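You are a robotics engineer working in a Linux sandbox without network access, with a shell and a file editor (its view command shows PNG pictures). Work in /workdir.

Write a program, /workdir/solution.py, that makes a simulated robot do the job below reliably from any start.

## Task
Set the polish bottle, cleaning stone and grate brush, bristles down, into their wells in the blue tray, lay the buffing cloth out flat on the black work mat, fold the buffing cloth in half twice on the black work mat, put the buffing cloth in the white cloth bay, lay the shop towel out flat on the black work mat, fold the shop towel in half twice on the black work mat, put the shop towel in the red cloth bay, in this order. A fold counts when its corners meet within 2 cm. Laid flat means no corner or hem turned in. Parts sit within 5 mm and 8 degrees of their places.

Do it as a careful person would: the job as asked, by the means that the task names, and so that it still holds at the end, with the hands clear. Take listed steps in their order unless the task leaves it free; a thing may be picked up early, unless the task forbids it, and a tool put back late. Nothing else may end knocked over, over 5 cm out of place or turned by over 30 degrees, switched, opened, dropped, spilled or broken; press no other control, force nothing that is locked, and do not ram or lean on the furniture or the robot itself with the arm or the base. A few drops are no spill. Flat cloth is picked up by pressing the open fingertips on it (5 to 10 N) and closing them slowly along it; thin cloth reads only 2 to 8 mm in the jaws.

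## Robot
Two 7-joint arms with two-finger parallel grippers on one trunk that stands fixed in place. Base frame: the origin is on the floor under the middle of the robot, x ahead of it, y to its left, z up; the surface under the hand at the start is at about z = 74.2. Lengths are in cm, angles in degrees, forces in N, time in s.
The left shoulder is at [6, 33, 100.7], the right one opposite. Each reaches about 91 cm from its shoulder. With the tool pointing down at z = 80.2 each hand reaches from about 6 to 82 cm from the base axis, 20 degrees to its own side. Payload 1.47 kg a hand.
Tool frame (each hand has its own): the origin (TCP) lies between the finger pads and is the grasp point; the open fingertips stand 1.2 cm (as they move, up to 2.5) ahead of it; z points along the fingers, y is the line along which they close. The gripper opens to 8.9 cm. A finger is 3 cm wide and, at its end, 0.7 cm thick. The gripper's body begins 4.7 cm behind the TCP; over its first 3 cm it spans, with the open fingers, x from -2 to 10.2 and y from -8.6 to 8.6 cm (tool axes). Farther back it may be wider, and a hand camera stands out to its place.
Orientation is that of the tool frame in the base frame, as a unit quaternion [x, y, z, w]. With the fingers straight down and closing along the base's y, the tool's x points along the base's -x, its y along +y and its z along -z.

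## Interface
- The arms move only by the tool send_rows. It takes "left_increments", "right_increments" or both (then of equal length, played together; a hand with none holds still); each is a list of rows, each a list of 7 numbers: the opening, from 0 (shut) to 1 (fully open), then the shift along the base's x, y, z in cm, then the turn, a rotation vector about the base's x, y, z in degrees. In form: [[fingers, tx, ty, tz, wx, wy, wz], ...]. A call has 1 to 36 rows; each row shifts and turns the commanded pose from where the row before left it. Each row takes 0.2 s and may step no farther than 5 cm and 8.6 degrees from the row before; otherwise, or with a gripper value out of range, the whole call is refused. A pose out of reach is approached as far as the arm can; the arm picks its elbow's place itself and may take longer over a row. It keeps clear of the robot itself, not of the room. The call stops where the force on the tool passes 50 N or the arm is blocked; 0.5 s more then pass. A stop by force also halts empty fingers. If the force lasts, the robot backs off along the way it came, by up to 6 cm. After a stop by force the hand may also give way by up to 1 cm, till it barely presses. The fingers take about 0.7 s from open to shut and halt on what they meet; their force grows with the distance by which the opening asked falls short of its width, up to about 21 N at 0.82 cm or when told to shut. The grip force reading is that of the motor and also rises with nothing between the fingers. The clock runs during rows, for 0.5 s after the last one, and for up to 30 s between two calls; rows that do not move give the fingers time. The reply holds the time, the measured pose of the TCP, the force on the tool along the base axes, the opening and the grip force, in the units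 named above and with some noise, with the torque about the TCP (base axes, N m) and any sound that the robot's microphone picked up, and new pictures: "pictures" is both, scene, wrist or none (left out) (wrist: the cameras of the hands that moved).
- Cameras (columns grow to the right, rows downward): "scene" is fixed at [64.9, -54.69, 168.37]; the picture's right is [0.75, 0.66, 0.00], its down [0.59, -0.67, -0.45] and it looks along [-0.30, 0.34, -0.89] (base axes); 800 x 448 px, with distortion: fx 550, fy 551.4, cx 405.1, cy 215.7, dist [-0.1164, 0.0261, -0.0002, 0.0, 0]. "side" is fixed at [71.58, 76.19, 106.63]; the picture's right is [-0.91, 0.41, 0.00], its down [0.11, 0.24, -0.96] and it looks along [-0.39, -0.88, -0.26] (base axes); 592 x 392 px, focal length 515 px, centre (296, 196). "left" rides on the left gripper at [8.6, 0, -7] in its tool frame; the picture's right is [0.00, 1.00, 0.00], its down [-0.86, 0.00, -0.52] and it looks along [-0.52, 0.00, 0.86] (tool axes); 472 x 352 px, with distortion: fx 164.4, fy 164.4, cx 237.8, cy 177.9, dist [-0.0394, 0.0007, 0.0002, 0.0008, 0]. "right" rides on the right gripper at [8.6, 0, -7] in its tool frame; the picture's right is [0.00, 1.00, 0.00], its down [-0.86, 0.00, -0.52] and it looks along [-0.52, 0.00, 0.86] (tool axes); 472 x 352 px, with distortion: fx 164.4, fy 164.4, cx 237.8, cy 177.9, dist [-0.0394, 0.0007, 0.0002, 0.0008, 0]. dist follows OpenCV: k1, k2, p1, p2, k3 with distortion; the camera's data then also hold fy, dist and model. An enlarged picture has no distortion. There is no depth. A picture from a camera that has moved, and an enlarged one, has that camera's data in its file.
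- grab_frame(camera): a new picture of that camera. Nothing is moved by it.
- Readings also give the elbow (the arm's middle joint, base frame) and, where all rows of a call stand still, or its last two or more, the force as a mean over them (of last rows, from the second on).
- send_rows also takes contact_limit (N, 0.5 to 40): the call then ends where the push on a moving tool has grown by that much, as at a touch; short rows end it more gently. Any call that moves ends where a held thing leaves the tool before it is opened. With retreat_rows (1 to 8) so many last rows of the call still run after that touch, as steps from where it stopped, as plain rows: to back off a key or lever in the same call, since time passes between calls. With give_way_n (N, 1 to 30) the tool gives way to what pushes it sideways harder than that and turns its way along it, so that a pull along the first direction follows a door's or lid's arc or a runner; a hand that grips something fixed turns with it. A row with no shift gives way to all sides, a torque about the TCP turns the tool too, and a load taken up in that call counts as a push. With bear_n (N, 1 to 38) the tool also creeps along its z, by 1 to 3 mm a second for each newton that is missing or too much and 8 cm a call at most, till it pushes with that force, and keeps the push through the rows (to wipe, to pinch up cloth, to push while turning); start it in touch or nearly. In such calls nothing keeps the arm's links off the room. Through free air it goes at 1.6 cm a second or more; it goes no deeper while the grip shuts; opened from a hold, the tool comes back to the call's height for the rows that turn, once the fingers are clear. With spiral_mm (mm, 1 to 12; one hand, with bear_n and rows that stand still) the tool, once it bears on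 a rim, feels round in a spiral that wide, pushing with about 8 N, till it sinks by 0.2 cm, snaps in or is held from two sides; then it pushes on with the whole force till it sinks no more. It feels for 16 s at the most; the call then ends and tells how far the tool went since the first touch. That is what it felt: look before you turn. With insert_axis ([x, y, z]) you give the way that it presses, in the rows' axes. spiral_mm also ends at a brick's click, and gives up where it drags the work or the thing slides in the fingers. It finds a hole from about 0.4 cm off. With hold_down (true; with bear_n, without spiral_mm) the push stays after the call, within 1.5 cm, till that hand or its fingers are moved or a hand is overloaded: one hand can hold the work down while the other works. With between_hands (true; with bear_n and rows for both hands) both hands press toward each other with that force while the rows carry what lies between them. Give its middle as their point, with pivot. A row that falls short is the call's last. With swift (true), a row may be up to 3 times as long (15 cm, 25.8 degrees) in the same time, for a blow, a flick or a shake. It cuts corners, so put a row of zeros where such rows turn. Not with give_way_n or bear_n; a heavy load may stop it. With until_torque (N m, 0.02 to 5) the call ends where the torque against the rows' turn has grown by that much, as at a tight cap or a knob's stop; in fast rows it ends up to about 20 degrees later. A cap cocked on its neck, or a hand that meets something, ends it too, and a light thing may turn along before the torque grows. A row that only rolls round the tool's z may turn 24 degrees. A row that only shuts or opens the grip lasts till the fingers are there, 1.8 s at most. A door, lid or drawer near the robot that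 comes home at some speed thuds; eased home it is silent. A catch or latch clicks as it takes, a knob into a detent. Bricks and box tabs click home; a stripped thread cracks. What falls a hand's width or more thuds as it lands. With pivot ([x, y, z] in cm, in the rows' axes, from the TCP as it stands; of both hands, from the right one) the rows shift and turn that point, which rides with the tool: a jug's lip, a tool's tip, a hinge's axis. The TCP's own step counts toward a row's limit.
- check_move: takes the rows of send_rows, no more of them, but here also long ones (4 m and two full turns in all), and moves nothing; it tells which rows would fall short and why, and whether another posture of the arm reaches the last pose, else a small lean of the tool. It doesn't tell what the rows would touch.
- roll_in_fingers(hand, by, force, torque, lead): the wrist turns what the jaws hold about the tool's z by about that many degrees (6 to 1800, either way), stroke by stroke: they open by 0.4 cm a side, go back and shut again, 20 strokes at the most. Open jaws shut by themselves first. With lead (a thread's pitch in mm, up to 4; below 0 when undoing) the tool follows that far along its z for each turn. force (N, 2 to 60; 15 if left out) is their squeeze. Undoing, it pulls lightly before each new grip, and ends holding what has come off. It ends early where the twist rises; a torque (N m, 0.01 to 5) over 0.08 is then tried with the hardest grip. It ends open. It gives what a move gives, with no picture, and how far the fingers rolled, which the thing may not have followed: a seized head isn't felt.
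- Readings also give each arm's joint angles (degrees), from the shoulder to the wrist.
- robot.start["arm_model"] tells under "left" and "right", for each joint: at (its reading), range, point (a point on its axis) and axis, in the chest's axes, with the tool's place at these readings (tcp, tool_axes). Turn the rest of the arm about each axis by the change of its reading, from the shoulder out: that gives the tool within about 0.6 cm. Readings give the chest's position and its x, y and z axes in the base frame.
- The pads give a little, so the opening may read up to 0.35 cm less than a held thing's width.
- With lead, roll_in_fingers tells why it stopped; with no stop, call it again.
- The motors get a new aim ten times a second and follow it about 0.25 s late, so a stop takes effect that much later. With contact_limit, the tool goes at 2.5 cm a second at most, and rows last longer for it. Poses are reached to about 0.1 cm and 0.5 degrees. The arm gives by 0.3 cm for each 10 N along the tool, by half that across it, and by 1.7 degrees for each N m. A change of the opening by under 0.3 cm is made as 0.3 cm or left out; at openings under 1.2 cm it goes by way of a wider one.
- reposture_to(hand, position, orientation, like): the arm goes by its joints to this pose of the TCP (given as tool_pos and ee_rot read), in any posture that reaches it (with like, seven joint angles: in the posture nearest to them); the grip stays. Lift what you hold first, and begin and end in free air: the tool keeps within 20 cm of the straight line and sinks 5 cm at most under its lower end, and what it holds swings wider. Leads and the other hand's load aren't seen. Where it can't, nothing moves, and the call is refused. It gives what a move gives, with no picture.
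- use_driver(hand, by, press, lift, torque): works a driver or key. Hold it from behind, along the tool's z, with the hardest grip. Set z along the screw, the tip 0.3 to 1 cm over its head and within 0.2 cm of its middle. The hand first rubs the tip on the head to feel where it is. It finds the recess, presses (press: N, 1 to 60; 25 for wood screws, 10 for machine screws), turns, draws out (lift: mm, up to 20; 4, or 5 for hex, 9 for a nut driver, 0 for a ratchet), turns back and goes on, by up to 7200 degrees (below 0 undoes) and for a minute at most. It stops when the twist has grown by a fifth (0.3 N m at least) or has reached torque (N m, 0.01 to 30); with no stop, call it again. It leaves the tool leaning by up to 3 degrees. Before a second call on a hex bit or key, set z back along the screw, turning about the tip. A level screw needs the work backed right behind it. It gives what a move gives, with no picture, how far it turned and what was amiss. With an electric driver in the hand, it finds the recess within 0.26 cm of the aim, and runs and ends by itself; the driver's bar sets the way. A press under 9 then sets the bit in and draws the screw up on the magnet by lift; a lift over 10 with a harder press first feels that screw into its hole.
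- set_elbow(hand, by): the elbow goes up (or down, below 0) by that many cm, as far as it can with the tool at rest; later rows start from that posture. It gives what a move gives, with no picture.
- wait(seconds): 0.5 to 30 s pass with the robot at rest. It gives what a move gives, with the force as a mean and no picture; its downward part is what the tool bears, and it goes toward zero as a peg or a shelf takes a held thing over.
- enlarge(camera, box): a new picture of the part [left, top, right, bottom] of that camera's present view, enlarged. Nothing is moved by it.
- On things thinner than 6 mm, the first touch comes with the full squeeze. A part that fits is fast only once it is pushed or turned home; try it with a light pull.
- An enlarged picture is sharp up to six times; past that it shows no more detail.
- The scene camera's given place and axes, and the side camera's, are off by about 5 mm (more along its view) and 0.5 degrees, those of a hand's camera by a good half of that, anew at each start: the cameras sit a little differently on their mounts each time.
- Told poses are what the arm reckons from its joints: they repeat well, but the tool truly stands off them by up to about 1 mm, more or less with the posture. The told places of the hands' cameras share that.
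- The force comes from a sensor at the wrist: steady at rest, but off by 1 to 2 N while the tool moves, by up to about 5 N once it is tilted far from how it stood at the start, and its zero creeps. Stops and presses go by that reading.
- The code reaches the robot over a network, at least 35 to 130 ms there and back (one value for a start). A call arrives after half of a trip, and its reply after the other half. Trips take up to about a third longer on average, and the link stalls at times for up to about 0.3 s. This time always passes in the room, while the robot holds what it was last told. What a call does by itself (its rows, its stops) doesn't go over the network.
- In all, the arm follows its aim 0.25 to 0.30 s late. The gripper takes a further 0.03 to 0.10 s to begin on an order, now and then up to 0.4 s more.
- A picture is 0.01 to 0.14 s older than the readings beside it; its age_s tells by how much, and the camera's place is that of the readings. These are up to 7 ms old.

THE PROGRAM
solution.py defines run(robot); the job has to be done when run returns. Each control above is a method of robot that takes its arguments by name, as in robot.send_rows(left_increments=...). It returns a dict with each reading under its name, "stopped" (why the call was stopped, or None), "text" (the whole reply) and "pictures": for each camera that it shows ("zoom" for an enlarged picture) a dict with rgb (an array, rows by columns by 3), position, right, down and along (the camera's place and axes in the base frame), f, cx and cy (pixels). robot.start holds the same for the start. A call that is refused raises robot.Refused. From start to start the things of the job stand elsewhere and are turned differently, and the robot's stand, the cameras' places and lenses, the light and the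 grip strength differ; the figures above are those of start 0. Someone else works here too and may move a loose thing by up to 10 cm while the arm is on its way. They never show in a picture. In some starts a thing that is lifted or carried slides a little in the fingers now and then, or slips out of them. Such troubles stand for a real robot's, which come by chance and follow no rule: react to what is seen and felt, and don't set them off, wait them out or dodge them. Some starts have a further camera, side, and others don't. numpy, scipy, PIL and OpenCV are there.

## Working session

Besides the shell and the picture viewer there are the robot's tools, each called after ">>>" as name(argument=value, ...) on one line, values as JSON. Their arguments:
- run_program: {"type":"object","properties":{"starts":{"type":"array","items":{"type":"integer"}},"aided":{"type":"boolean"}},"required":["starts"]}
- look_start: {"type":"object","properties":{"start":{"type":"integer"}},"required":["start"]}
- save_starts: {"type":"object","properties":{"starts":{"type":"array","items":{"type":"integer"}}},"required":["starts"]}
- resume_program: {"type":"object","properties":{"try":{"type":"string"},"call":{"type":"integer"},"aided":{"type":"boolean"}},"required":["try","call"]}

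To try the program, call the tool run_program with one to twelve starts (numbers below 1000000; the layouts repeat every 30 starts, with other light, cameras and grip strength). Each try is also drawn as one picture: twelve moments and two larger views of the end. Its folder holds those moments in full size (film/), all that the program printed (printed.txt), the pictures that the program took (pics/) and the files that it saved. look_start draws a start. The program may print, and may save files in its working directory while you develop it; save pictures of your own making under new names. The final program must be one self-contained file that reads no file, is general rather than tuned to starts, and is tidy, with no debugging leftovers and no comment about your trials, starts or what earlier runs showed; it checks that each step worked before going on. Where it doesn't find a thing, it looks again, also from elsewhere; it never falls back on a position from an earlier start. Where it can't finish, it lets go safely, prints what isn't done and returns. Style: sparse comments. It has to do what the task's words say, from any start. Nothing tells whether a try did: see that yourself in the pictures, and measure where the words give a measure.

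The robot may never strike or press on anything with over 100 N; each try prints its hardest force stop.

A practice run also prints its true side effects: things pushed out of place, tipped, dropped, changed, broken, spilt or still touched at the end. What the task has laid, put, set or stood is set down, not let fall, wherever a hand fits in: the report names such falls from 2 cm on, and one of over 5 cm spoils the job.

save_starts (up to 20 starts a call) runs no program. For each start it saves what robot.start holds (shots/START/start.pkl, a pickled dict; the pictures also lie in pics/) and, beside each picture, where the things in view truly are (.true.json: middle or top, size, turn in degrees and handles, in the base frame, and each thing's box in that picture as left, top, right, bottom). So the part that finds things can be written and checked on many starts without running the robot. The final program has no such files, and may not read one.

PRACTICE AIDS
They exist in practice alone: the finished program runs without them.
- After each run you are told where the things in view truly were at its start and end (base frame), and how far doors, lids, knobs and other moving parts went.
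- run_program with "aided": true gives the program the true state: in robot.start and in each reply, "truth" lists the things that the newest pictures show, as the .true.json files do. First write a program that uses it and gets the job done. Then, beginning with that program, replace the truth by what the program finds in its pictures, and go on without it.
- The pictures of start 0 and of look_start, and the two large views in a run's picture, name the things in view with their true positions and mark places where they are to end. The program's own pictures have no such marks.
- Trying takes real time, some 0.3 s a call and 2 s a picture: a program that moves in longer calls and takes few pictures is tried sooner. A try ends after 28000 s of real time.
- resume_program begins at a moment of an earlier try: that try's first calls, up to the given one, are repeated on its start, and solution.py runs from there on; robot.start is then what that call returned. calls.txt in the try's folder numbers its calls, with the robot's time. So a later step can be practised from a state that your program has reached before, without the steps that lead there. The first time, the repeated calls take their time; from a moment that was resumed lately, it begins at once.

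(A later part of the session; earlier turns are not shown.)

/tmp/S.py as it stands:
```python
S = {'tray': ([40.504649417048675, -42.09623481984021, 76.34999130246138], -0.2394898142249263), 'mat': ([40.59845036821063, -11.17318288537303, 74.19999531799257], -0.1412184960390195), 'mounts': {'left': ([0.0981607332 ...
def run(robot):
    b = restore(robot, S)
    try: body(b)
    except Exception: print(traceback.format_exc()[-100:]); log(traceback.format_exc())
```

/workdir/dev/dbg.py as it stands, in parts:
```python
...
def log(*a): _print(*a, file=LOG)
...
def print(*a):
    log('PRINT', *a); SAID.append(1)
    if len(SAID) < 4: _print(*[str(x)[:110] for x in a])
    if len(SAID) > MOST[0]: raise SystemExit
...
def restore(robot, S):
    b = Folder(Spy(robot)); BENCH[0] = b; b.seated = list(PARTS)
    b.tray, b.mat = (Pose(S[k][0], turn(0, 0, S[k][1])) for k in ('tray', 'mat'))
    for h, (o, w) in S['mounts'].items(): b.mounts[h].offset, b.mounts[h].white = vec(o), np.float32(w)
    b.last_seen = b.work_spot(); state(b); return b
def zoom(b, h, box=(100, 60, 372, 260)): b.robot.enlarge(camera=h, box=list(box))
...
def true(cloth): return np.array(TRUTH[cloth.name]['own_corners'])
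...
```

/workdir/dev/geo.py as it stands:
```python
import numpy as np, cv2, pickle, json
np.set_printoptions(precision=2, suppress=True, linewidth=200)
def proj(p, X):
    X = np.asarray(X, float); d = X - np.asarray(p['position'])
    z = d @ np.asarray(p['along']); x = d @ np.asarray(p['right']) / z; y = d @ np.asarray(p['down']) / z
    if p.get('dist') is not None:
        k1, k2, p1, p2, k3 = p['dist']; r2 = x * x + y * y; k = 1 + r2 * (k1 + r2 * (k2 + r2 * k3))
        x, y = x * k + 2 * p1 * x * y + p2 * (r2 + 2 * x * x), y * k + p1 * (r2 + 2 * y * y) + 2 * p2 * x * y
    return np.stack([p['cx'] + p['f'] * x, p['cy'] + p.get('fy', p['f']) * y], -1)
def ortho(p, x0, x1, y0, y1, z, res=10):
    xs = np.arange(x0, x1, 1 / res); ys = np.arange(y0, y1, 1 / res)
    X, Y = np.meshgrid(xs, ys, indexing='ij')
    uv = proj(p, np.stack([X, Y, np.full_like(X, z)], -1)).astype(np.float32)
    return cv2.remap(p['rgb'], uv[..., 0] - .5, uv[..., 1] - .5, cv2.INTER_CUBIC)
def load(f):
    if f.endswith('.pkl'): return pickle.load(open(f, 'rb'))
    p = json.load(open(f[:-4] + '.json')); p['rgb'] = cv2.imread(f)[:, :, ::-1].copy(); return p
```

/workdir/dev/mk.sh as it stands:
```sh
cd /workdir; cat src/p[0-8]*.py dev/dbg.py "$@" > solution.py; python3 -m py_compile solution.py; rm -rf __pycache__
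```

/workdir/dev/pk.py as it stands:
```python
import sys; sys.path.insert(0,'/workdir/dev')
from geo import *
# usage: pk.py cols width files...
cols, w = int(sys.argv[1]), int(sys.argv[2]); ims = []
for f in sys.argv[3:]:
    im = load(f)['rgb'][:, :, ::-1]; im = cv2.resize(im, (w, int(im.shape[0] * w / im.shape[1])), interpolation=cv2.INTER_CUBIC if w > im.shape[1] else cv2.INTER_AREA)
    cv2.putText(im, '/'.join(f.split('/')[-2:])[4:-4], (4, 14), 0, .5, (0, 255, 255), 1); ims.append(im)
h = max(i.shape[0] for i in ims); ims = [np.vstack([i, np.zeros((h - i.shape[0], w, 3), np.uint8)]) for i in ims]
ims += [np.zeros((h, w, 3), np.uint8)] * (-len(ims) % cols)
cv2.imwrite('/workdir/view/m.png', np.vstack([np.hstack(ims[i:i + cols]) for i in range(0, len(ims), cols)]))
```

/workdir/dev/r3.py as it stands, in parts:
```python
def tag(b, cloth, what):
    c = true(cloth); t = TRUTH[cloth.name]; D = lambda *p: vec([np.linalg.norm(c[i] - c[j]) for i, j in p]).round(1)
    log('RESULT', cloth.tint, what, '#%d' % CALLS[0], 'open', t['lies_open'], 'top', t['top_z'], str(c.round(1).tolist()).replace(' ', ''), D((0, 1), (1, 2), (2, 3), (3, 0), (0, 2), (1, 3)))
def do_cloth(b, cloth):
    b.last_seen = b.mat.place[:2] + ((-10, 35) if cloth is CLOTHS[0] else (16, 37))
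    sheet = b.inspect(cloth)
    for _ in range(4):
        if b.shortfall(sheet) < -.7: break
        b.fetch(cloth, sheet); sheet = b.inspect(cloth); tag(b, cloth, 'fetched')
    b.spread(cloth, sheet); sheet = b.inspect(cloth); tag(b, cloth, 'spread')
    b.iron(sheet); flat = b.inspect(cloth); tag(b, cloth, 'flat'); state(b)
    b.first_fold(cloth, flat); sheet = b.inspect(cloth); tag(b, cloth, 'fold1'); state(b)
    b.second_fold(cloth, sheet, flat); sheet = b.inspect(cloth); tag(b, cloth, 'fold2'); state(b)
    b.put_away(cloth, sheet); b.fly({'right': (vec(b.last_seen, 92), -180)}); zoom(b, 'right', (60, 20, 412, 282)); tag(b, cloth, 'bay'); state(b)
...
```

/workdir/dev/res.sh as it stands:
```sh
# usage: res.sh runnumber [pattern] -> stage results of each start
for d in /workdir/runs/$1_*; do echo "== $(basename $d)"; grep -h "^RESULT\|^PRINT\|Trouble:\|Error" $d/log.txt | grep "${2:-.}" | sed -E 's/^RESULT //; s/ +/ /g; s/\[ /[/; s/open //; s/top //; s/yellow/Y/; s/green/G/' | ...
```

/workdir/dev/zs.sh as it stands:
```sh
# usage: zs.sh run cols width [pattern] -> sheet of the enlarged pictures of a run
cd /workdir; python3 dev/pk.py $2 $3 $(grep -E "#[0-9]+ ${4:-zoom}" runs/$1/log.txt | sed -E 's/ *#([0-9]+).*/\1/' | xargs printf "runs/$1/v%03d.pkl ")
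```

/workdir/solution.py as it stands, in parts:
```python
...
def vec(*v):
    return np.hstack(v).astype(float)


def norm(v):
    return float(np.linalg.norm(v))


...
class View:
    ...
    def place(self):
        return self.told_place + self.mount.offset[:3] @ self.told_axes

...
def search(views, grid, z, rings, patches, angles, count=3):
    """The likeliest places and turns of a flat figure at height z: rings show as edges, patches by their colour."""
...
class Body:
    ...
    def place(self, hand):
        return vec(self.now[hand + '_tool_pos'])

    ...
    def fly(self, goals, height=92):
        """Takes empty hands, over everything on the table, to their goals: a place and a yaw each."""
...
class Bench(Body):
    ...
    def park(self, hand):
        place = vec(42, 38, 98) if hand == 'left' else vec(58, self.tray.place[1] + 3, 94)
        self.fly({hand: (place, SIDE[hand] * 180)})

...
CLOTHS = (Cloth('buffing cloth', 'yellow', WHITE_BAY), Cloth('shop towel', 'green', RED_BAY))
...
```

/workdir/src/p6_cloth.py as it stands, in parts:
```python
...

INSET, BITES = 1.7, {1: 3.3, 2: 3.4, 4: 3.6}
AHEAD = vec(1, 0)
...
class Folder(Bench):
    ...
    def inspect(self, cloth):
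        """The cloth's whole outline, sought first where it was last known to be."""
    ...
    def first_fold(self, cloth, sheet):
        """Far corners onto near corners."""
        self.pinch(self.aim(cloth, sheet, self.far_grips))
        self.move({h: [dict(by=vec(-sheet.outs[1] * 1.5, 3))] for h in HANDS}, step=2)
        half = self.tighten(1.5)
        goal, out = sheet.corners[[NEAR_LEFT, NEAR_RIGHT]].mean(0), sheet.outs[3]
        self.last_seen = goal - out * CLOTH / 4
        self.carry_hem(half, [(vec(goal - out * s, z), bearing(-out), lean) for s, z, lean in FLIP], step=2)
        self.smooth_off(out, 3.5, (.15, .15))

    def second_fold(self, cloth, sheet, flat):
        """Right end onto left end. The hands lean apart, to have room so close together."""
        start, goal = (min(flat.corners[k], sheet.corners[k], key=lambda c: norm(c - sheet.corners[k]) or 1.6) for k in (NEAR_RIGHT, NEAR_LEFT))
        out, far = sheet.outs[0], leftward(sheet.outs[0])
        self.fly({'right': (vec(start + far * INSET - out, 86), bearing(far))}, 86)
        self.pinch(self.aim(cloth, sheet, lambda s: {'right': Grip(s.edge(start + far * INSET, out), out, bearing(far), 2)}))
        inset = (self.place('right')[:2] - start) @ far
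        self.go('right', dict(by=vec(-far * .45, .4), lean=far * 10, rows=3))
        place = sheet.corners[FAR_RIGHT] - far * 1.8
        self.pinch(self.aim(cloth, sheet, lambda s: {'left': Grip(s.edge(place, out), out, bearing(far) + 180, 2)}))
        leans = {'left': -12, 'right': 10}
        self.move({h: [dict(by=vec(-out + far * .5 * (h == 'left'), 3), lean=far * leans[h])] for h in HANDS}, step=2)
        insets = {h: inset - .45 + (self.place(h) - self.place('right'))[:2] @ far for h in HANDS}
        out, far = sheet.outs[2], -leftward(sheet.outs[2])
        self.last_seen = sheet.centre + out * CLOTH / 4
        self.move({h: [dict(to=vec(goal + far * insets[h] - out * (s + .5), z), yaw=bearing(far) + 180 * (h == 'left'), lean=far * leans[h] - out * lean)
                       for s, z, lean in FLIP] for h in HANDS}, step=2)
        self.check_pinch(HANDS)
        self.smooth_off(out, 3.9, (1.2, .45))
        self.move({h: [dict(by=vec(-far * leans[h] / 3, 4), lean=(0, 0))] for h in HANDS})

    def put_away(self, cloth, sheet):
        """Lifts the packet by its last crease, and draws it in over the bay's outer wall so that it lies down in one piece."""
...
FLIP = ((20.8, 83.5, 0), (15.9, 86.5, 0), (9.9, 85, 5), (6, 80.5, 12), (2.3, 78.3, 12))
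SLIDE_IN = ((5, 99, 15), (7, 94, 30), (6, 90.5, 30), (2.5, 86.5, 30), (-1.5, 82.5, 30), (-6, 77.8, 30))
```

>>> run_program(starts=[0,3,9,28], aided=true)

```text
start 0: the program ran to its end; ended at 422 s after 235 calls; force stops 0; side effects: dry cloth is still touched; picture: runs/076_start0/film.png
truly, at the start (base frame, cm): polish bottle middle [46.0, -0.5, 80.1], turned 168.0 degrees; cleaning stone middle [33.0, -6.5, 76.3], turned -17.0 degrees; grate brush middle [51.1, -21.3, 76.1], turned -60.0 degrees; buffing cloth middle [29.9, 26.3, 74.5], its own corners [[19.6, 39.8, 74.1], [20.8, 13.5, 74.1], [39.4, 12.4, 74.1], [40.0, 38.9, 74.1]], 64% lying open; black work mat top [40.6, -11.1, 74.2], turned -90.0 degrees; white cloth bay top [31.6, -45.3, 74.3], turned -90.0 degrees; shop towel middle [59.6, 26.7, 74.9], its own corners [[54.1, 40.9, 74.1], [45.8, 15.9, 74.2], [67.5, 12.9, 74.1], [72.2, 38.2, 74.1]], 61% lying open; red cloth bay top [49.6, -45.3, 74.3], turned -90.0 degrees; care kit tray middle [40.6, -42.1, 75.5], turned -90.0 degrees
truly, at the end (base frame, cm): polish bottle middle [27.9, -32.5, 80.3], turned 168.0 degrees; cleaning stone middle [36.7, -32.4, 76.5], turned -91.0 degrees; grate brush middle [50.1, -32.5, 76.3], turned -90.0 degrees; buffing cloth middle [32.7, -44.9, 75.2], its own corners [[25.5, -50.6, 74.5], [27.1, -51.4, 75.8], [26.0, -51.6, 75.4], [25.1, -49.0, 74.8]], 26% lying open; black work mat top [40.6, -11.1, 74.2], turned -90.0 degrees; white cloth bay top [31.7, -45.3, 74.3], turned -90.0 degrees; shop towel middle [36.5, -10.5, 74.8], its own corners [[30.5, 3.5, 74.3], [31.2, -21.6, 75.6], [30.5, -21.6, 76.6], [29.5, 2.9, 75.4]], 48% lying open; red cloth bay top [49.7, -45.3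, 74.3], turned -90.0 degrees; care kit tray middle [40.7, -42.1, 75.5], turned -90.0 degrees
cleaning stone: stopped in row 9 (right hand): the held thing left the tool; the commanded pose is now the mea
   raise Trouble('the cloth is not where it was')
<run_path>.Trouble: the cloth is not where it was

start 3: the program ran to its end; ended at 526 s after 279 calls; force stops 0; side effects: none; picture: runs/076_start3/film.png
truly, at the start (base frame, cm): polish bottle middle [64.3, -3.0, 80.1], turned 178.0 degrees; cleaning stone middle [56.7, 7.2, 76.3], turned 52.0 degrees; grate brush middle [49.4, -6.0, 76.1], turned 103.0 degrees; buffing cloth middle [47.0, 32.6, 74.6], its own corners [[36.5, 46.2, 74.1], [38.3, 19.6, 74.1], [56.9, 19.1, 74.1], [56.5, 45.3, 74.1]], 62% lying open; black work mat top [55.6, -1.1, 74.2], turned -90.0 degrees; white cloth bay top [46.6, -35.3, 74.3], turned -90.0 degrees; shop towel middle [73.2, 37.6, 74.8], its own corners [[62.5, 48.4, 74.1], [64.8, 22.3, 74.1], [86.0, 28.1, 74.1], [80.1, 53.2, 74.1]], 61% lying open; red cloth bay top [64.6, -35.3, 74.3], turned -90.0 degrees; care kit tray middle [55.6, -32.1, 75.5], turned -90.0 degrees
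truly, at the end (base frame, cm): polish bottle middle [42.9, -22.5, 80.3], turned 178.0 degrees; cleaning stone middle [51.5, -22.5, 76.5], turned 90.0 degrees; grate brush middle [65.2, -22.6, 76.4], turned 90.0 degrees; buffing cloth middle [47.2, -35.3, 75.1], its own corners [[41.4, -42.4, 74.5], [42.3, -42.0, 76.0], [40.9, -42.4, 75.5], [40.8, -41.4, 74.7]], 26% lying open; black work mat top [55.6, -1.1, 74.2], turned -90.0 degrees; white cloth bay top [46.5, -35.3, 74.3], turned -90.0 degrees; shop towel middle [64.4, -35.7, 75.3], its own corners [[72.0, -32.1, 74.7], [69.0, -29.8, 75.2], [70.5, -29.3, 74.7], [70.9, -30.2, 74.5]], 25% lying open; red cloth bay top [64.5, -35.3, 74.3], turned -90.0 degrees; care kit tray middle [55.5, -32.1, 75.5], turned -90.0 degrees

start 9: the program ran to its end; ended at 513 s after 265 calls; force stops 0; side effects: none; picture: runs/076_start9/film.png
truly, at the start (base frame, cm): polish bottle middle [46.0, 8.9, 80.1], turned 34.0 degrees; cleaning stone middle [59.8, 9.8, 76.3], turned 100.0 degrees; grate brush middle [42.6, -1.7, 76.1], turned 109.0 degrees; buffing cloth middle [35.0, 39.1, 74.6], its own corners [[24.5, 52.5, 74.1], [26.0, 26.3, 74.1], [44.7, 25.4, 74.1], [44.8, 51.5, 74.1]], 62% lying open; black work mat top [45.6, 3.9, 74.2], turned -90.0 degrees; white cloth bay top [36.6, -30.3, 74.3], turned -90.0 degrees; shop towel middle [61.6, 38.3, 74.8], its own corners [[51.3, 49.6, 74.1], [52.5, 23.3, 74.2], [74.0, 28.2, 74.1], [69.1, 53.6, 74.1]], 60% lying open; red cloth bay top [54.6, -30.3, 74.3], turned -90.0 degrees; care kit tray middle [45.6, -27.1, 75.5], turned -90.0 degrees
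truly, at the end (base frame, cm): polish bottle middle [32.5, -17.3, 80.3], turned 34.0 degrees; cleaning stone middle [41.4, -17.5, 76.5], turned 90.0 degrees; grate brush middle [54.8, -17.6, 76.3], turned 90.0 degrees; buffing cloth middle [36.8, -30.3, 75.7], its own corners [[32.9, -36.4, 74.5], [31.5, -36.2, 75.4], [30.2, -36.3, 75.5], [32.8, -36.1, 74.6]], 23% lying open; black work mat top [45.6, 3.9, 74.2], turned -90.0 degrees; white cloth bay top [36.3, -30.3, 74.3], turned -90.0 degrees; shop towel middle [56.6, -32.0, 76.5], its own corners [[56.8, -26.5, 75.2], [58.1, -26.9, 77.0], [62.1, -29.2, 74.5], [54.8, -36.9, 74.7]], 26% lying open; red cloth bay top [54.3, -30.4, 74.3], turned -90.0 degrees; care kit tray middle [45.4, -27.1, 75.5], turned -90.0 degrees

start 28: the program ran to its end; ended at 473 s after 257 calls; force stops 0; side effects: none; picture: runs/076_start28/film.png
truly, at the start (base frame, cm): polish bottle middle [55.1, -21.6, 80.1], turned -42.0 degrees; cleaning stone middle [63.4, -9.0, 76.3], turned 173.0 degrees; grate brush middle [44.8, -14.5, 76.1], turned 79.0 degrees; buffing cloth middle [39.5, 22.6, 74.6], its own corners [[29.0, 35.9, 74.1], [30.5, 9.8, 74.1], [49.3, 8.9, 74.1], [49.3, 35.1, 74.1]], 62% lying open; black work mat top [50.6, -11.1, 74.2], turned -90.0 degrees; white cloth bay top [41.6, -45.3, 74.3], turned -90.0 degrees; shop towel middle [67.2, 22.5, 74.8], its own corners [[64.6, 37.5, 74.1], [51.6, 14.6, 74.2], [72.5, 7.3, 74.1], [81.8, 31.4, 74.1]], 61% lying open; red cloth bay top [59.6, -45.3, 74.3], turned -90.0 degrees; care kit tray middle [50.6, -42.1, 75.5], turned -90.0 degrees
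truly, at the end (base frame, cm): polish bottle middle [37.7, -32.5, 80.3], turned -42.0 degrees; cleaning stone middle [46.3, -32.5, 76.5], turned 89.0 degrees; grate brush middle [59.8, -32.7, 76.3], turned 90.0 degrees; buffing cloth middle [41.6, -45.2, 75.4], its own corners [[36.2, -47.8, 74.7], [36.5, -50.6, 75.8], [34.7, -50.6, 75.2], [34.3, -48.7, 74.7]], 23% lying open; black work mat top [50.6, -11.1, 74.2], turned -90.0 degrees; white cloth bay top [41.3, -45.3, 74.3], turned -90.0 degrees; shop towel middle [58.8, -46.2, 75.5], its own corners [[65.9, -39.1, 74.5], [54.7, -49.1, 77.7], [67.1, -40.7, 75.1], [66.9, -41.5, 74.8]], 26% lying open; red cloth bay top [59.3, -45.4, 74.3], turned -90.0 degrees; care kit tray middle [50.4, -42.1, 75.5], turned -90.0 degrees
```

```bash
cd /workdir; sh dev/res.sh 076
```

```text
== 076_start0
PRINT cleaning stone: stopped in row 9 (right hand): the held thing left the tool; the commanded pose is now the measured one
Y spread #103 0.93 75.5 [[31.5,4.4,74.3],[31.8,-22.6,74.3],[58.2,-23.7,74.3],[58.0,4.0,74.3]] [27. 26.4 27.7 26.5 38.8 37.3]
Y flat #115 0.99 74.7 [[30.4,4.8,74.3],[30.5,-23.0,74.3],[58.5,-23.6,74.3],[58.2,3.9,74.3]] [27.8 28. 27.5 27.8 40. 38.6]
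Y fold1 #131 0.5 76.3 [[30.5,4.8,74.3],[31.0,-23.1,74.3],[30.5,-22.7,75.5],[30.6,4.9,75.5]] [27.9 1.4 27.6 1.2 27.5 28. ]
Y fold2 #154 0.27 77.7 [[30.8,4.7,74.3],[30.1,3.8,75.8],[29.4,4.5,75.3],[30.7,4.6,74.5]] [1.9 1.1 1.5 0.2 1.7 1.6]
Y bay #169 0.26 77.7 [[25.5,-50.6,74.5],[27.1,-51.4,75.8],[26.0,-51.6,75.4],[25.1,-49.0,74.8]] [2.2 1.2 2.8 1.7 1.4 3.3]
G fetched #177 0.9 75.9 [[43.0,36.0,74.1],[33.9,10.5,74.2],[61.4,9.4,74.1],[62.4,36.6,74.1]] [27.1 27.5 27.2 19.4 32.3 38.6]
G spread #194 0.96 75.7 [[31.4,3.3,74.3],[32.2,-23.9,74.6],[59.4,-23.8,74.1],[57.9,3.7,74.3]] [27.2 27.2 27.5 26.5 39. 37.7]
G flat #206 1.0 75.4 [[30.1,3.6,74.3],[31.0,-24.3,74.6],[59.1,-23.6,74.1],[58.2,3.8,74.3]] [27.9 28.1 27.4 28.1 39.8 39.1]
G fold1 #222 0.53 75.9 [[30.4,3.7,74.3],[31.1,-24.2,74.4],[30.9,-24.1,75.5],[29.5,3.2,75.4]] [27.9 1.1 27.3 1.5 27.8 27.5]
PRINT raise Trouble('the cloth is not where it was')
<run_path>.Trouble: the cloth is not where it was
<run_path>.Trouble: the cloth is not where it was
== 076_start28
Y spread #91 0.94 75.5 [[36.8,4.7,74.3],[36.5,-22.2,74.3],[63.1,-23.8,74.3],[63.3,3.7,74.3]] [26.9 26.6 27.5 26.5 38.8 37.3]
Y flat #103 1.0 74.8 [[35.7,5.1,74.3],[35.3,-22.5,74.3],[63.2,-23.8,74.3],[63.4,3.9,74.3]] [27.6 27.9 27.7 27.7 39.9 38.6]
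Y fold1 #119 0.52 75.8 [[35.9,5.2,74.3],[35.8,-22.6,74.3],[35.0,-22.2,75.5],[36.5,5.5,75.4]] [27.8 1.5 27.7 1.3 27.4 28.1]
Y fold2 #142 0.28 76.5 [[36.5,5.1,74.3],[35.9,3.7,75.7],[34.5,4.9,75.2],[36.6,5.2,74.6]] [2.1 1.9 2.2 0.3 2.2 2. ]
Y bay #157 0.23 77.9 [[36.6,-47.8,74.7],[36.9,-50.6,75.8],[35.0,-50.7,75.2],[34.6,-48.7,74.7]] [3. 2. 2.1 2.2 3.3 3.2]
G fetched #168 0.89 75.9 [[52.1,34.8,74.1],[37.3,12.5,74.2],[64.1,5.9,74.1],[70.5,32.4,74.1]] [26.8 27.6 27.3 18.6 31.3 38.7]
G spread #189 0.97 75.7 [[36.8,3.6,74.3],[36.7,-23.7,74.6],[63.8,-23.8,74.3],[63.2,3.9,74.4]] [27.3 27.1 27.7 26.4 38.5 38.3]
G flat #201 1.0 75.2 [[35.6,3.9,74.3],[35.4,-24.0,74.6],[63.5,-24.0,74.3],[63.6,3.7,74.3]] [27.9 28.1 27.7 28. 39.5 39.5]
G fold1 #217 0.52 75.9 [[35.7,3.9,74.3],[35.5,-24.0,74.3],[34.8,-23.8,75.4],[35.4,4.0,75.5]] [27.9 1.3 27.8 1.2 27.7 28. ]
G fold2 #240 0.27 76.9 [[35.7,3.9,74.3],[44.7,-6.3,76.1],[34.1,3.3,75.1],[35.1,3.9,74.9]] [13.7 14.3 1.2 0.8 1.9 14.1]
G bay #257 0.26 77.8 [[65.9,-39.1,74.5],[54.7,-49.1,77.7],[67.1,-40.7,75.1],[66.9,-41.5,74.8]] [15.4 15.2 0.9 2.6 2.1 14.7]
== 076_start3
Y fetched #87 0.78 75.7 [[32.5,46.2,74.1],[34.7,18.7,74.1],[56.6,19.1,74.1],[56.5,45.3,74.1]] [27.6 21.9 26.2 24. 36.3 34.4]
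Y fetched #93 0.85 75.9 [[33.4,45.7,74.1],[33.7,18.2,74.1],[56.2,16.2,74.1],[59.3,42.6,74.1]] [27.5 22.6 26.6 26.1 37.3 35.4]
Y spread #110 0.94 75.4 [[41.7,14.8,74.3],[41.5,-12.7,74.3],[68.1,-13.8,74.3],[68.0,13.6,74.3]] [27.5 26.6 27.4 26.3 38.9 37.3]
Y flat #122 1.0 74.8 [[40.7,15.0,74.4],[40.4,-12.9,74.3],[68.3,-13.8,74.3],[68.5,13.4,74.3]] [27.9 27.9 27.2 27.8 39.9 38.5]
Y fold1 #138 0.51 75.7 [[40.9,15.1,74.3],[40.9,-12.9,74.3],[40.1,-12.2,75.6],[41.8,15.3,75.4]] [28. 1.7 27.6 1.4 27.3 28.2]
Y fold2 #163 0.26 77.8 [[40.9,15.0,74.3],[40.2,14.1,76.0],[39.4,14.6,75.3],[41.1,14.7,74.6]] [2. 1.2 1.8 0.5 1.8 1.8]
Y bay #178 0.26 77.5 [[41.6,-42.4,74.5],[42.5,-42.0,76.0],[41.1,-42.4,75.5],[41.0,-41.4,74.8]] [1.8 1.5 1.2 1.2 1.1 2. ]
G fetched #187 0.89 75.9 [[38.4,44.3,74.1],[34.4,17.9,74.1],[61.6,22.5,74.1],[56.8,49.3,74.1]] [26.7 27.6 27.2 19.1 31.8 38.6]
G fetched #193 0.88 75.7 [[38.3,44.5,74.1],[32.7,19.1,70.0],[56.1,15.8,74.1],[59.0,42.8,74.1]] [26.3 24. 27.2 20.8 33.8 35.6]
G spread #210 0.97 75.7 [[42.3,13.5,74.3],[42.2,-13.8,74.6],[69.5,-14.0,74.3],[69.3,13.6,74.3]] [27.3 27.3 27.6 27. 38.7 38.5]
G flat #222 1.0 74.7 [[41.0,13.9,74.3],[41.0,-14.0,74.6],[69.1,-14.0,74.3],[69.1,13.8,74.3]] [27.9 28.1 27.8 28.1 39.6 39.5]
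G fold1 #238 0.53 75.9 [[41.2,13.9,74.3],[41.1,-14.1,74.4],[40.5,-13.9,75.5],[40.8,13.9,75.5]] [28. 1.3 27.8 1.3 27.8 28. ]
G fold2 #263 0.28 76.3 [[41.2,13.8,74.3],[40.7,12.2,74.9],[39.6,13.2,74.5],[40.6,13.7,74.6]] [1.8 1.5 1.1 0.7 1.7 1.5]
G bay #279 0.25 77.3 [[72.0,-32.1,74.7],[69.0,-29.8,75.2],[70.5,-29.3,74.7],[70.9,-30.2,74.5]] [3.8 1.7 1. 2.2 3.2 2.1]
== 076_start9
Y spread #89 0.93 75.5 [[34.2,19.7,74.3],[34.1,-7.4,74.3],[60.5,-8.7,74.3],[60.6,18.8,74.3]] [27.1 26.4 27.5 26.4 38.7 37.3]
Y flat #101 0.99 74.9 [[33.2,20.1,74.3],[32.9,-7.7,74.3],[61.0,-8.6,74.3],[61.0,18.8,74.3]] [27.8 28.1 27.4 27.8 40. 38.6]
Y fold1 #119 0.52 75.7 [[33.6,20.3,74.3],[33.4,-7.7,74.3],[32.7,-7.3,75.5],[33.9,20.3,75.5]] [28. 1.4 27.6 1.2 27.6 28. ]
Y fold2 #145 0.27 77.0 [[33.6,20.3,74.3],[33.4,19.1,75.6],[32.0,19.5,75.2],[33.2,20.1,74.6]] [1.8 1.5 1.5 0.5 2. 1.4]
Y bay #163 0.22 77.8 [[33.2,-36.4,74.5],[31.9,-36.3,75.4],[30.6,-36.4,75.5],[33.1,-36.2,74.6]] [1.6 1.3 2.7 0.2 2.8 1.4]
G fetched #174 0.89 75.9 [[32.7,49.0,74.1],[27.2,22.9,74.1],[54.6,25.3,74.1],[52.0,52.4,74.1]] [26.7 27.5 27.2 19.6 32.3 38.5]
G fetched #180 0.88 75.8 [[32.7,49.3,74.1],[24.0,23.7,74.2],[51.0,21.3,74.1],[53.2,48.5,74.1]] [27. 27.1 27.3 20.5 33.4 38.3]
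G spread #199 0.95 75.7 [[35.5,19.3,74.3],[34.3,-8.3,74.6],[60.7,-9.0,74.3],[62.0,18.4,74.3]] [27.6 26.4 27.4 26.5 37.9 38.5]
G flat #211 0.99 75.6 [[34.5,19.6,74.3],[33.3,-8.4,74.6],[61.2,-9.0,74.3],[62.2,18.1,74.3]] [28. 27.9 27.1 27.7 39.1 39.2]
G fold1 #227 0.53 75.8 [[34.5,19.6,74.3],[33.4,-8.4,74.4],[32.4,-8.0,75.5],[34.2,19.8,75.5]] [28. 1.5 27.9 1.3 27.7 28.2]
G fold2 #251 0.29 76.7 [[34.5,19.6,74.3],[40.8,8.9,75.9],[33.0,19.3,75.0],[33.9,19.4,74.6]] [12.5 13. 1. 0.7 1.7 12.6]
G bay #265 0.26 81.4 [[56.8,-26.5,75.2],[58.1,-26.9,77.0],[62.1,-29.2,74.5],[54.8,-36.9,74.7]] [2.3 5.2 10.6 10.6 6. 10.8]
```

```bash
cd /workdir; for s in 0 3 9 28; do echo == $s; awk '/^second_fold/{f=1} /^inspect/{f=0} f' runs/076_start$s/log.txt | grep "^second\|bear_n\|gf [12][0-9]\.\|true\|-> aim" | grep -v "op 0.0 " | sed -E 's/ ey [-0-9]+ j7 [-0-9]+ J\[[^]]*\]//g; s/ send / /; s/ +/ /g; s/\[ /[/g; s/, /,/g; s/ t[0-9.]+//; s/F\[[^]]*\]//g; s/area.*//; s/ d \[.*//' | awk '!/ l \[.* r \[/' | cut -c1-120; done; python3 dev/pk.py 4 320 $(for s in 0 3 9 28; do grep -E "#[0-9]+ zoom" runs/076_start$s/log.txt | sed -E 's/ *#([0-9]+).*/\1/' | xargs printf "runs/076_start$s/v%03d.pkl "; done)
```

```text
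== 0
second_fold (buffing cloth [
 -> aim {right:[[32.4 -23.08] yaw -4]}
 #137 {'bear_n': 6} r [32.6 -20.32 76.77]  op 0.48 gf 11.5 
 #139 r [32.52 -20.3 76.79]  op 0.45 gf 21.5 
 #140 r [32.15 -20.22 77.2 ]  op 0.45 gf 21.0 
 true [[30.5,4.8,74.3],[31.2,-20.3,74.4],[30.0,-20.2,74.8],[30.6,4.8,75.5]]
 -> aim {left:[[42.04 -23.96] yaw 176]}
 #145 {'bear_n': 6} l [42.17 -21.47 76.79]  op 0.8 gf 1.1 
 #147 l [42.15 -21.3 76.8 ]  op 0.19 gf 21.0 
second_fold (shop towel [
 -> aim {right:[[32.51 -24.31] yaw 1]}
 #228 {'bear_n': 6} r [32.51 -21.61 76.83]  op 0.9 gf 2.7 
 #232 r [32.47 -21.49 76.91]  op 0.35 gf 16.7 
 #233 r [31.96 -21.52 77.32]  op 0.35 gf 16.3 
 true [[30.5,3.5,74.3],[31.2,-21.6,75.6],[30.5,-21.6,76.6],[29.5,2.9,75.4]]
== 3
second_fold (buffing cloth [
 -> aim {right:[[42.32 -12.86] yaw -6]}
 #144 {'bear_n': 6} r [42.66 -10.13 76.79]  op 0.56 gf 5.3 
 #148 r [42.55 -10.11 76.84]  op 0.48 gf 17.7 
 #149 r [42.14 -10.11 77.21]  op 0.48 gf 17.9 
 true [[40.9,15.0,74.3],[41.0,-10.1,74.4],[39.7,-10.7,75.0],[41.4,14.9,75.5]]
 -> aim {left:[[51.95 -13.73] yaw 174]}
 #154 {'bear_n': 6} l [52.32 -11.16 76.8 ]  op 0.56 gf 0.8 
 #156 l [52.32 -11. 76.82]  op 0.2 gf 27.6 
second_fold (shop towel [
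 -> aim {right:[[42.49 -14.14] yaw -3]}
 #244 {'bear_n': 6} r [42.82 -11.37 76.88]  op 1.04 gf 15.7 
 #245 r [42.78 -11.36 76.88]  op 1.04 gf 15.1 
 #246 r [42.73 -11.31 76.87]  op 0.88 gf 27.8 
 #247 r [42.17 -11.34 77.21]  op 0.88 gf 27.6 
 true [[41.2,13.8,74.3],[42.0,-11.1,75.8],[40.6,-11.0,76.9],[40.8,13.7,75.5]]
 -> aim {left:[[52.8 -14.62] yaw 177]}
 #253 {'bear_n': 6} l [52.91 -12.09 76.82]  op 0.56 gf 2.3 
 #255 l [52.89 -11.94 76.84]  op 0.28 gf 27.8 
== 9
second_fold (buffing cloth [
 -> aim {right:[[34.65 -7.51] yaw -4]}
 #125 {'bear_n': 6} r [34.77 -4.83 76.76]  op 0.52 gf 4.7 
 #129 r [34.76 -4.85 76.81]  op 0.44 gf 19.9 
 #130 r [34.38 -4.8 77.18]  op 0.44 gf 19.8 
 true [[33.5,20.3,74.3],[33.6,-4.8,74.3],[32.2,-4.7,74.7],[33.5,20.0,75.5]]
 -> aim {left:[[44.5 -8.41] yaw 176]}
 #135 {'bear_n': 6} l [44.72 -5.84 76.77]  op 0.52 gf 0.1 
 #137 l [44.67 -5.59 76.78]  op 0.21 gf 28.2 
second_fold (shop towel [
 -> aim {right:[[34.66 -8.48] yaw -5]}
 #233 {'bear_n': 6} r [34.96 -5.88 76.85]  op 1.25 gf 7.4 
 #234 r [34.91 -5.78 76.88]  op 1.17 gf 19.2 
 #235 r [34.91 -5.78 76.87]  op 1.17 gf 18.6 
 #236 r [34.41 -5.76 77.21]  op 1.12 gf 17.7 
 true [[34.5,19.6,74.3],[34.0,-5.9,75.7],[33.0,-5.4,74.8],[34.1,19.6,75.5]]
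 -> aim {left:[[44.74 -9.08] yaw 175]}
 #241 {'bear_n': 6} l [45.02 -6.49 76.85]  op 0.57 gf 3.9 
 #243 l [45.01 -6.42 76.81]  op 0.29 gf 27.9 
== 28
second_fold (buffing cloth [
 -> aim {right:[[36.96 -22.57] yaw -4]}
 #125 {'bear_n': 6} r [37.18 -19.83 76.71]  op 0.69 gf 0.6 
 #127 r [37.28 -19.75 76.84]  op 0.4 gf 24.7 
 #128 r [36.84 -19.73 77.25]  op 0.4 gf 25.1 
 true [[35.9,5.2,74.3],[36.2,-19.7,74.6],[34.7,-19.6,74.8],[36.0,5.1,75.4]]
 -> aim {left:[[46.74 -23.61] yaw 176]}
 #133 {'bear_n': 6} l [46.91 -21.26 76.78]  op 0.96 gf 8.6 
 #135 l [47.08 -20.87 77.11]  op 0.26 gf 24.9 
second_fold (shop towel [
 -> aim {right:[[36.82 -23.99] yaw -3]}
 #223 {'bear_n': 6} r [36.99 -21.24 76.8 ]  op 1.12 gf 15.1 
 #224 r [36.94 -21.21 76.82]  op 1.12 gf 15.3 
 #225 r [36.96 -21.23 76.86]  op 1.06 gf 25.0 
 #226 r [36.45 -21.16 77.13]  op 1.06 gf 25.3 
 true [[35.7,3.9,74.3],[36.0,-21.3,75.8],[35.5,-20.9,74.8],[35.4,4.0,75.4]]
 -> aim {left:[[46.98 -24.73] yaw 177]}
 #231 {'bear_n': 6} l [47.19 -22.13 76.81]  op 0.69 gf 1.1 
 #233 l [47.2 -21.86 76.82]  op 0.33 gf 24.7 
```

View /workdir/view/m.png

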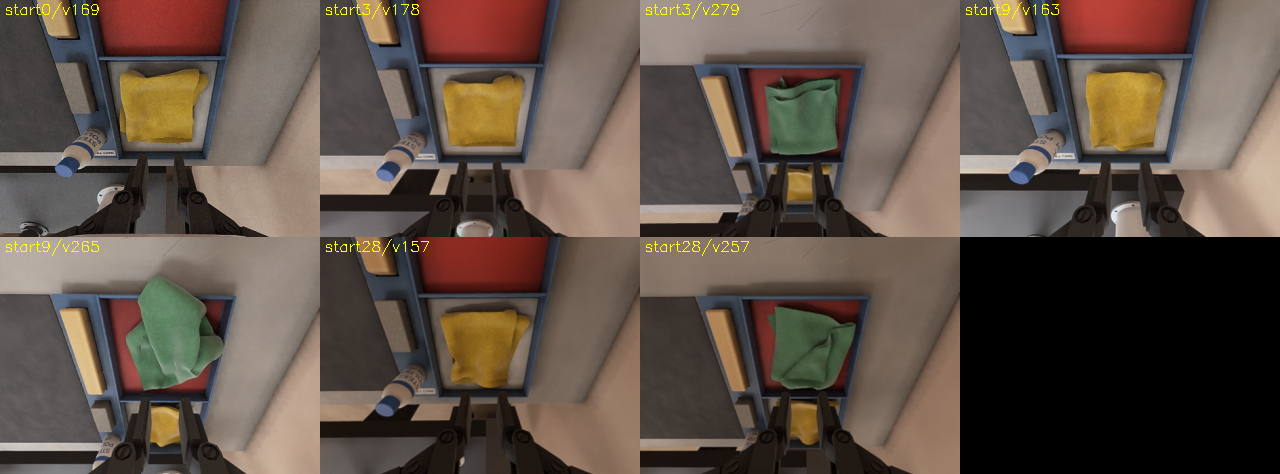

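```bash
cd /workdir; cat > dev/states.py <<'E'
import re, sys, glob, ast
out = []
for d in sys.argv[1:]:
    for f in sorted(glob.glob(f'/workdir/runs/{d}*/log.txt')):
        at = {}; cloth = 0; flat = None; last = None; stage = ''
        for line in open(f):
            if line.startswith('   #'):
                for h, v in re.findall(r' ([lr]) \[([^]]*)\] F', line): at[h] = [float(x) for x in v.split()]
            if line.startswith(' -> inspect'): last = ast.literal_eval(re.search(r'corners (\[\[.*?\]\])', line).group(1))
            if line.startswith('RESULT'):
                w = line.split(); cloth = int(w[1] == 'green'); stage = w[2]
                if stage == 'flat': flat = last
            if line.startswith('STATE') and len(at) == 2:
                S = ast.literal_eval(line.split(' ', 2)[2]); S.update(at=at['l'] + at['r'], cloth=cloth, flat=S.get('flat') or flat, stage=stage, seen=last); out.append(S)
print('STATES =', out)
E
cat > dev/ms.sh <<'E'
# usage: ms.sh "runs" body.py -> solution.py that resumes with the state whose hands stand where the robot's do
cd /workdir; python3 dev/states.py $1 > /tmp/S.py
cat >> /tmp/S.py <<'F'
class Flat: pass
def run(robot):
    at = vec(robot.start['left_tool_pos'], robot.start['right_tool_pos']); S = min(STATES, key=lambda s: norm(vec(s['at']) - at))
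    b = restore(robot, S); log('RESTORED', S['stage'], norm(vec(S['at']) - at)); flat = Flat(); flat.corners = np.array(S['flat'] or [])
    if S['seen']: b.last_seen = np.mean(S['seen'], 0)
    try: body(b, CLOTHS[S['cloth']], flat)
    except Exception: print(traceback.format_exc()[-100:]); log(traceback.format_exc())
F
sh dev/mk.sh /tmp/S.py $2
E
python3 - <<'E'
s=open('/workdir/dev/r3.py').read(); i=s.index('def do_cloth'); open('/workdir/dev/dbg.py','a').write(s[:i]); open('/workdir/dev/r3.py','w').write(s[i:])
p='/workdir/src/p6_cloth.py'; s=open(p).read()
s=s.replace("SLIDE_IN = ((5, 99, 15), (7, 94, 30), (6, 90.5, 30), (2.5, 86.5, 30), (-1.5, 82.5, 30), (-6, 77.8, 30))","SLIDE_IN = ((8, 99, 15), (11, 94, 30), (10, 90, 30), (3.5, 85.5, 30), (-1, 81.5, 30), (-6, 77.8, 30))")
s=s.replace("start + far * INSET","start + far * END_INSET").replace("INSET, BITES = 1.7,","INSET, END_INSET, BITES = 1.7, 3.4,")
s=s.replace("inset - .45 + (self.place(h)","inset + .4 + (self.place(h)").replace("- out * (s + .5), z)","- out * s, z)")
s=s.replace("leans = {'left': -12, 'right': 10}","leans = {'left': -14, 'right': 12}").replace("dict(by=vec(-far * .45, .4), lean=far * 10, rows=3)","dict(by=vec(-far * .65, .5), lean=far * 15, rows=3)")
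s=s.replace("vec(-out + far * .5 * (h == 'left'), 3)","vec(-out + far * (.6 if h == 'left' else .1), 3)")
open(p,'w').write(s)
E
cat > dev/x4.py <<'E'
def body(b, cloth, flat):
    sheet = b.inspect(cloth); tag(b, cloth, 'fold1')
    b.second_fold(cloth, sheet, flat); sheet = b.inspect(cloth); tag(b, cloth, 'fold2')
    c = true(cloth)[0]; b.park('left'); b.fly({'right': (vec(c[0] + 3, c[1] - 3, 84), 0)}, 86); zoom(b, 'right', (130, 40, 342, 200))
    b.put_away(cloth, sheet); b.fly({'right': (vec(b.last_seen, 92), -180)}); zoom(b, 'right', (120, 60, 352, 232)); tag(b, cloth, 'bay')
E
sh dev/ms.sh 076 dev/x4.py
```

```text
(no output)
```

>>> resume_program(try="runs/076_start28", call=217, aided=true)

```text
start 28: the program ran to its end; ended at 412 s after 14 calls; force stops 0; side effects: dry cloth is still touched; picture: runs/077_start28/film.png
truly, at the start (base frame, cm): polish bottle middle [55.1, -21.6, 80.1], turned -42.0 degrees; cleaning stone middle [63.4, -9.0, 76.3], turned 173.0 degrees; grate brush middle [44.8, -14.5, 76.1], turned 79.0 degrees; buffing cloth middle [39.5, 22.6, 74.6], its own corners [[29.0, 35.9, 74.1], [30.5, 9.8, 74.1], [49.3, 8.9, 74.1], [49.3, 35.1, 74.1]], 62% lying open; black work mat top [50.6, -11.1, 74.2], turned -90.0 degrees; white cloth bay top [41.6, -45.3, 74.3], turned -90.0 degrees; shop towel middle [67.2, 22.5, 74.8], its own corners [[64.6, 37.5, 74.1], [51.6, 14.6, 74.2], [72.5, 7.3, 74.1], [81.8, 31.4, 74.1]], 61% lying open; red cloth bay top [59.6, -45.3, 74.3], turned -90.0 degrees; care kit tray middle [50.6, -42.1, 75.5], turned -90.0 degrees
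truly, at the end (base frame, cm): polish bottle middle [38.0, -32.6, 80.3], turned -42.0 degrees; cleaning stone middle [46.6, -32.5, 76.5], turned 90.0 degrees; grate brush middle [60.1, -32.5, 76.3], turned 90.0 degrees; buffing cloth middle [42.0, -45.2, 75.4], its own corners [[36.6, -47.8, 74.7], [36.9, -50.6, 75.8], [35.0, -50.7, 75.2], [34.6, -48.7, 74.7]], 23% lying open; black work mat top [50.6, -11.1, 74.2], turned -90.0 degrees; white cloth bay top [41.7, -45.3, 74.3], turned -90.0 degrees; shop towel middle [41.7, -10.1, 74.6], its own corners [[35.7, 3.9, 74.3], [36.1, -21.0, 75.3], [36.7, -21.6, 76.0], [35.4, 3.9, 75.5]], 48% lying open; red cloth bay top [59.7, -45.3, 74.3], turned -90.0 degrees; care kit tray middle [50.7, -42.1, 75.5], turned -90.0 degrees
   raise Trouble('the cloth is not where it was')
<run_path>.Trouble: the cloth is not where it was
```

>>> resume_program(try="runs/076_start0", call=131, aided=true)

```text
start 0: the program ran to its end; ended at 309 s after 44 calls; force stops 0; side effects: none; picture: runs/078_start0/film.png
truly, at the start (base frame, cm): polish bottle middle [46.0, -0.5, 80.1], turned 168.0 degrees; cleaning stone middle [33.0, -6.5, 76.3], turned -17.0 degrees; grate brush middle [51.1, -21.3, 76.1], turned -60.0 degrees; buffing cloth middle [29.9, 26.3, 74.5], its own corners [[19.6, 39.8, 74.1], [20.8, 13.5, 74.1], [39.4, 12.4, 74.1], [40.0, 38.9, 74.1]], 64% lying open; black work mat top [40.6, -11.1, 74.2], turned -90.0 degrees; white cloth bay top [31.6, -45.3, 74.3], turned -90.0 degrees; shop towel middle [59.6, 26.7, 74.9], its own corners [[54.1, 40.9, 74.1], [45.8, 15.9, 74.2], [67.5, 12.9, 74.1], [72.2, 38.2, 74.1]], 61% lying open; red cloth bay top [49.6, -45.3, 74.3], turned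 -90.0 degrees; care kit tray middle [40.6, -42.1, 75.5], turned -90.0 degrees
truly, at the end (base frame, cm): polish bottle middle [27.8, -32.5, 80.3], turned 168.0 degrees; cleaning stone middle [36.6, -32.4, 76.5], turned -91.0 degrees; grate brush middle [50.0, -32.5, 76.3], turned -90.0 degrees; buffing cloth middle [32.2, -45.7, 75.1], its own corners [[24.7, -52.8, 74.5], [26.5, -51.4, 75.6], [25.3, -49.3, 74.8], [24.5, -50.1, 75.0]], 25% lying open; black work mat top [40.6, -11.1, 74.2], turned -90.0 degrees; white cloth bay top [31.6, -45.3, 74.3], turned -90.0 degrees; shop towel middle [59.6, 26.7, 74.9], its own corners [[54.1, 40.9, 74.1], [45.8, 15.9, 74.2], [67.5, 12.9, 74.1], [72.2, 38.2, 74.1]], 61% lying open; red cloth bay top [49.6, -45.3, 74.3], turned -90.0 degrees; care kit tray middle [40.6, -42.1, 75.5], turned -90.0 degrees; polish carton middle [80.2, 34.1, 80.5], turned -88.0 degrees; gas valve middle [46.2, 76.1, 77.1], turned -90.0 degrees
```

```bash
cd /workdir; cat > dev/pin.sh <<'E'
# usage: pin.sh runs... -> results and the readings of the firm pinches
for r in "$@"; do for d in /workdir/runs/${r}_*; do echo "== $(basename $d)"; awk '/^pinch/{p=1} /^ +#/&&p&&/gf [12][0-9]\./&&!/bear_n/&&!/op 0.0 /{l=$0} /^(aim|inspect|tighten|put_away)|look|zoom/{if(l!=""){gsub(/ F\[[^]]*\]| ey [^J]*J\[[^]]*\]| t[0-9.]+ send/,"",l); print l; l=""}; p=0} /^RESULT|^PRINT|^TAG/{print}' $d/log.txt | sed -E 's/^RESULT //; s/ +/ /g; s/\[ /[/g; s/open //; s/top //; s/yellow/Y/; s/green/G/' | cut -c1-160; done; done
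E
sh dev/pin.sh 077 078; cat > dev/zz.sh <<'E'
# usage: zz.sh cols width runs... -> sheet of the enlarged pictures of these runs
cd /workdir; c=$1; w=$2; shift; shift; python3 dev/pk.py $c $w $(for r in "$@"; do for d in runs/${r}_*; do grep -E "#[0-9]+ zoom" $d/log.txt | sed -E 's/ *#([0-9]+).*/\1/' | xargs -r printf "$d/v%03d.pkl "; done; done)
E
sh dev/zz.sh 4 320 077 078
```

```text
== 077_start28
G fold1 #3 0.52 75.9 [[35.7,3.9,74.3],[35.5,-24.0,74.3],[34.8,-23.8,75.4],[35.4,4.0,75.5]] [27.9 1.3 27.8 1.2 27.7 28. ]
 #12 r [37.98 -21.18 77.23] op 0.23 gf 24.8 
PRINT raise Trouble('the cloth is not where it was')
== 078_start0
Y fold1 #3 0.5 76.3 [[30.5,4.8,74.3],[31.0,-23.1,74.3],[30.5,-22.7,75.5],[30.6,4.9,75.5]] [27.9 1.4 27.6 1.2 27.5 28. ]
 #12 r [33.57 -20.12 77.41] op 0.45 gf 20.8 
 #21 l [43.13 1.29 78.33] op 0.26 gf 8.0 r [34.14 2.11 78.22] op 0.45 gf 21.2 
Y fold2 #26 0.26 77.1 [[30.5,4.8,74.3],[31.1,4.6,75.5],[32.6,5.5,74.7],[30.5,4.5,74.9]] [1.4 1.9 2.3 0.7 2.2 0.9]
 #41 r [37.34 -45.24 77.81] op 0.32 gf 21.2 
Y bay #44 0.25 77.5 [[24.7,-52.8,74.5],[26.5,-51.4,75.6],[25.3,-49.3,74.8],[24.5,-50.1,75.0]] [2.5 2.5 1.1 2.8 3.6 2.5]
```

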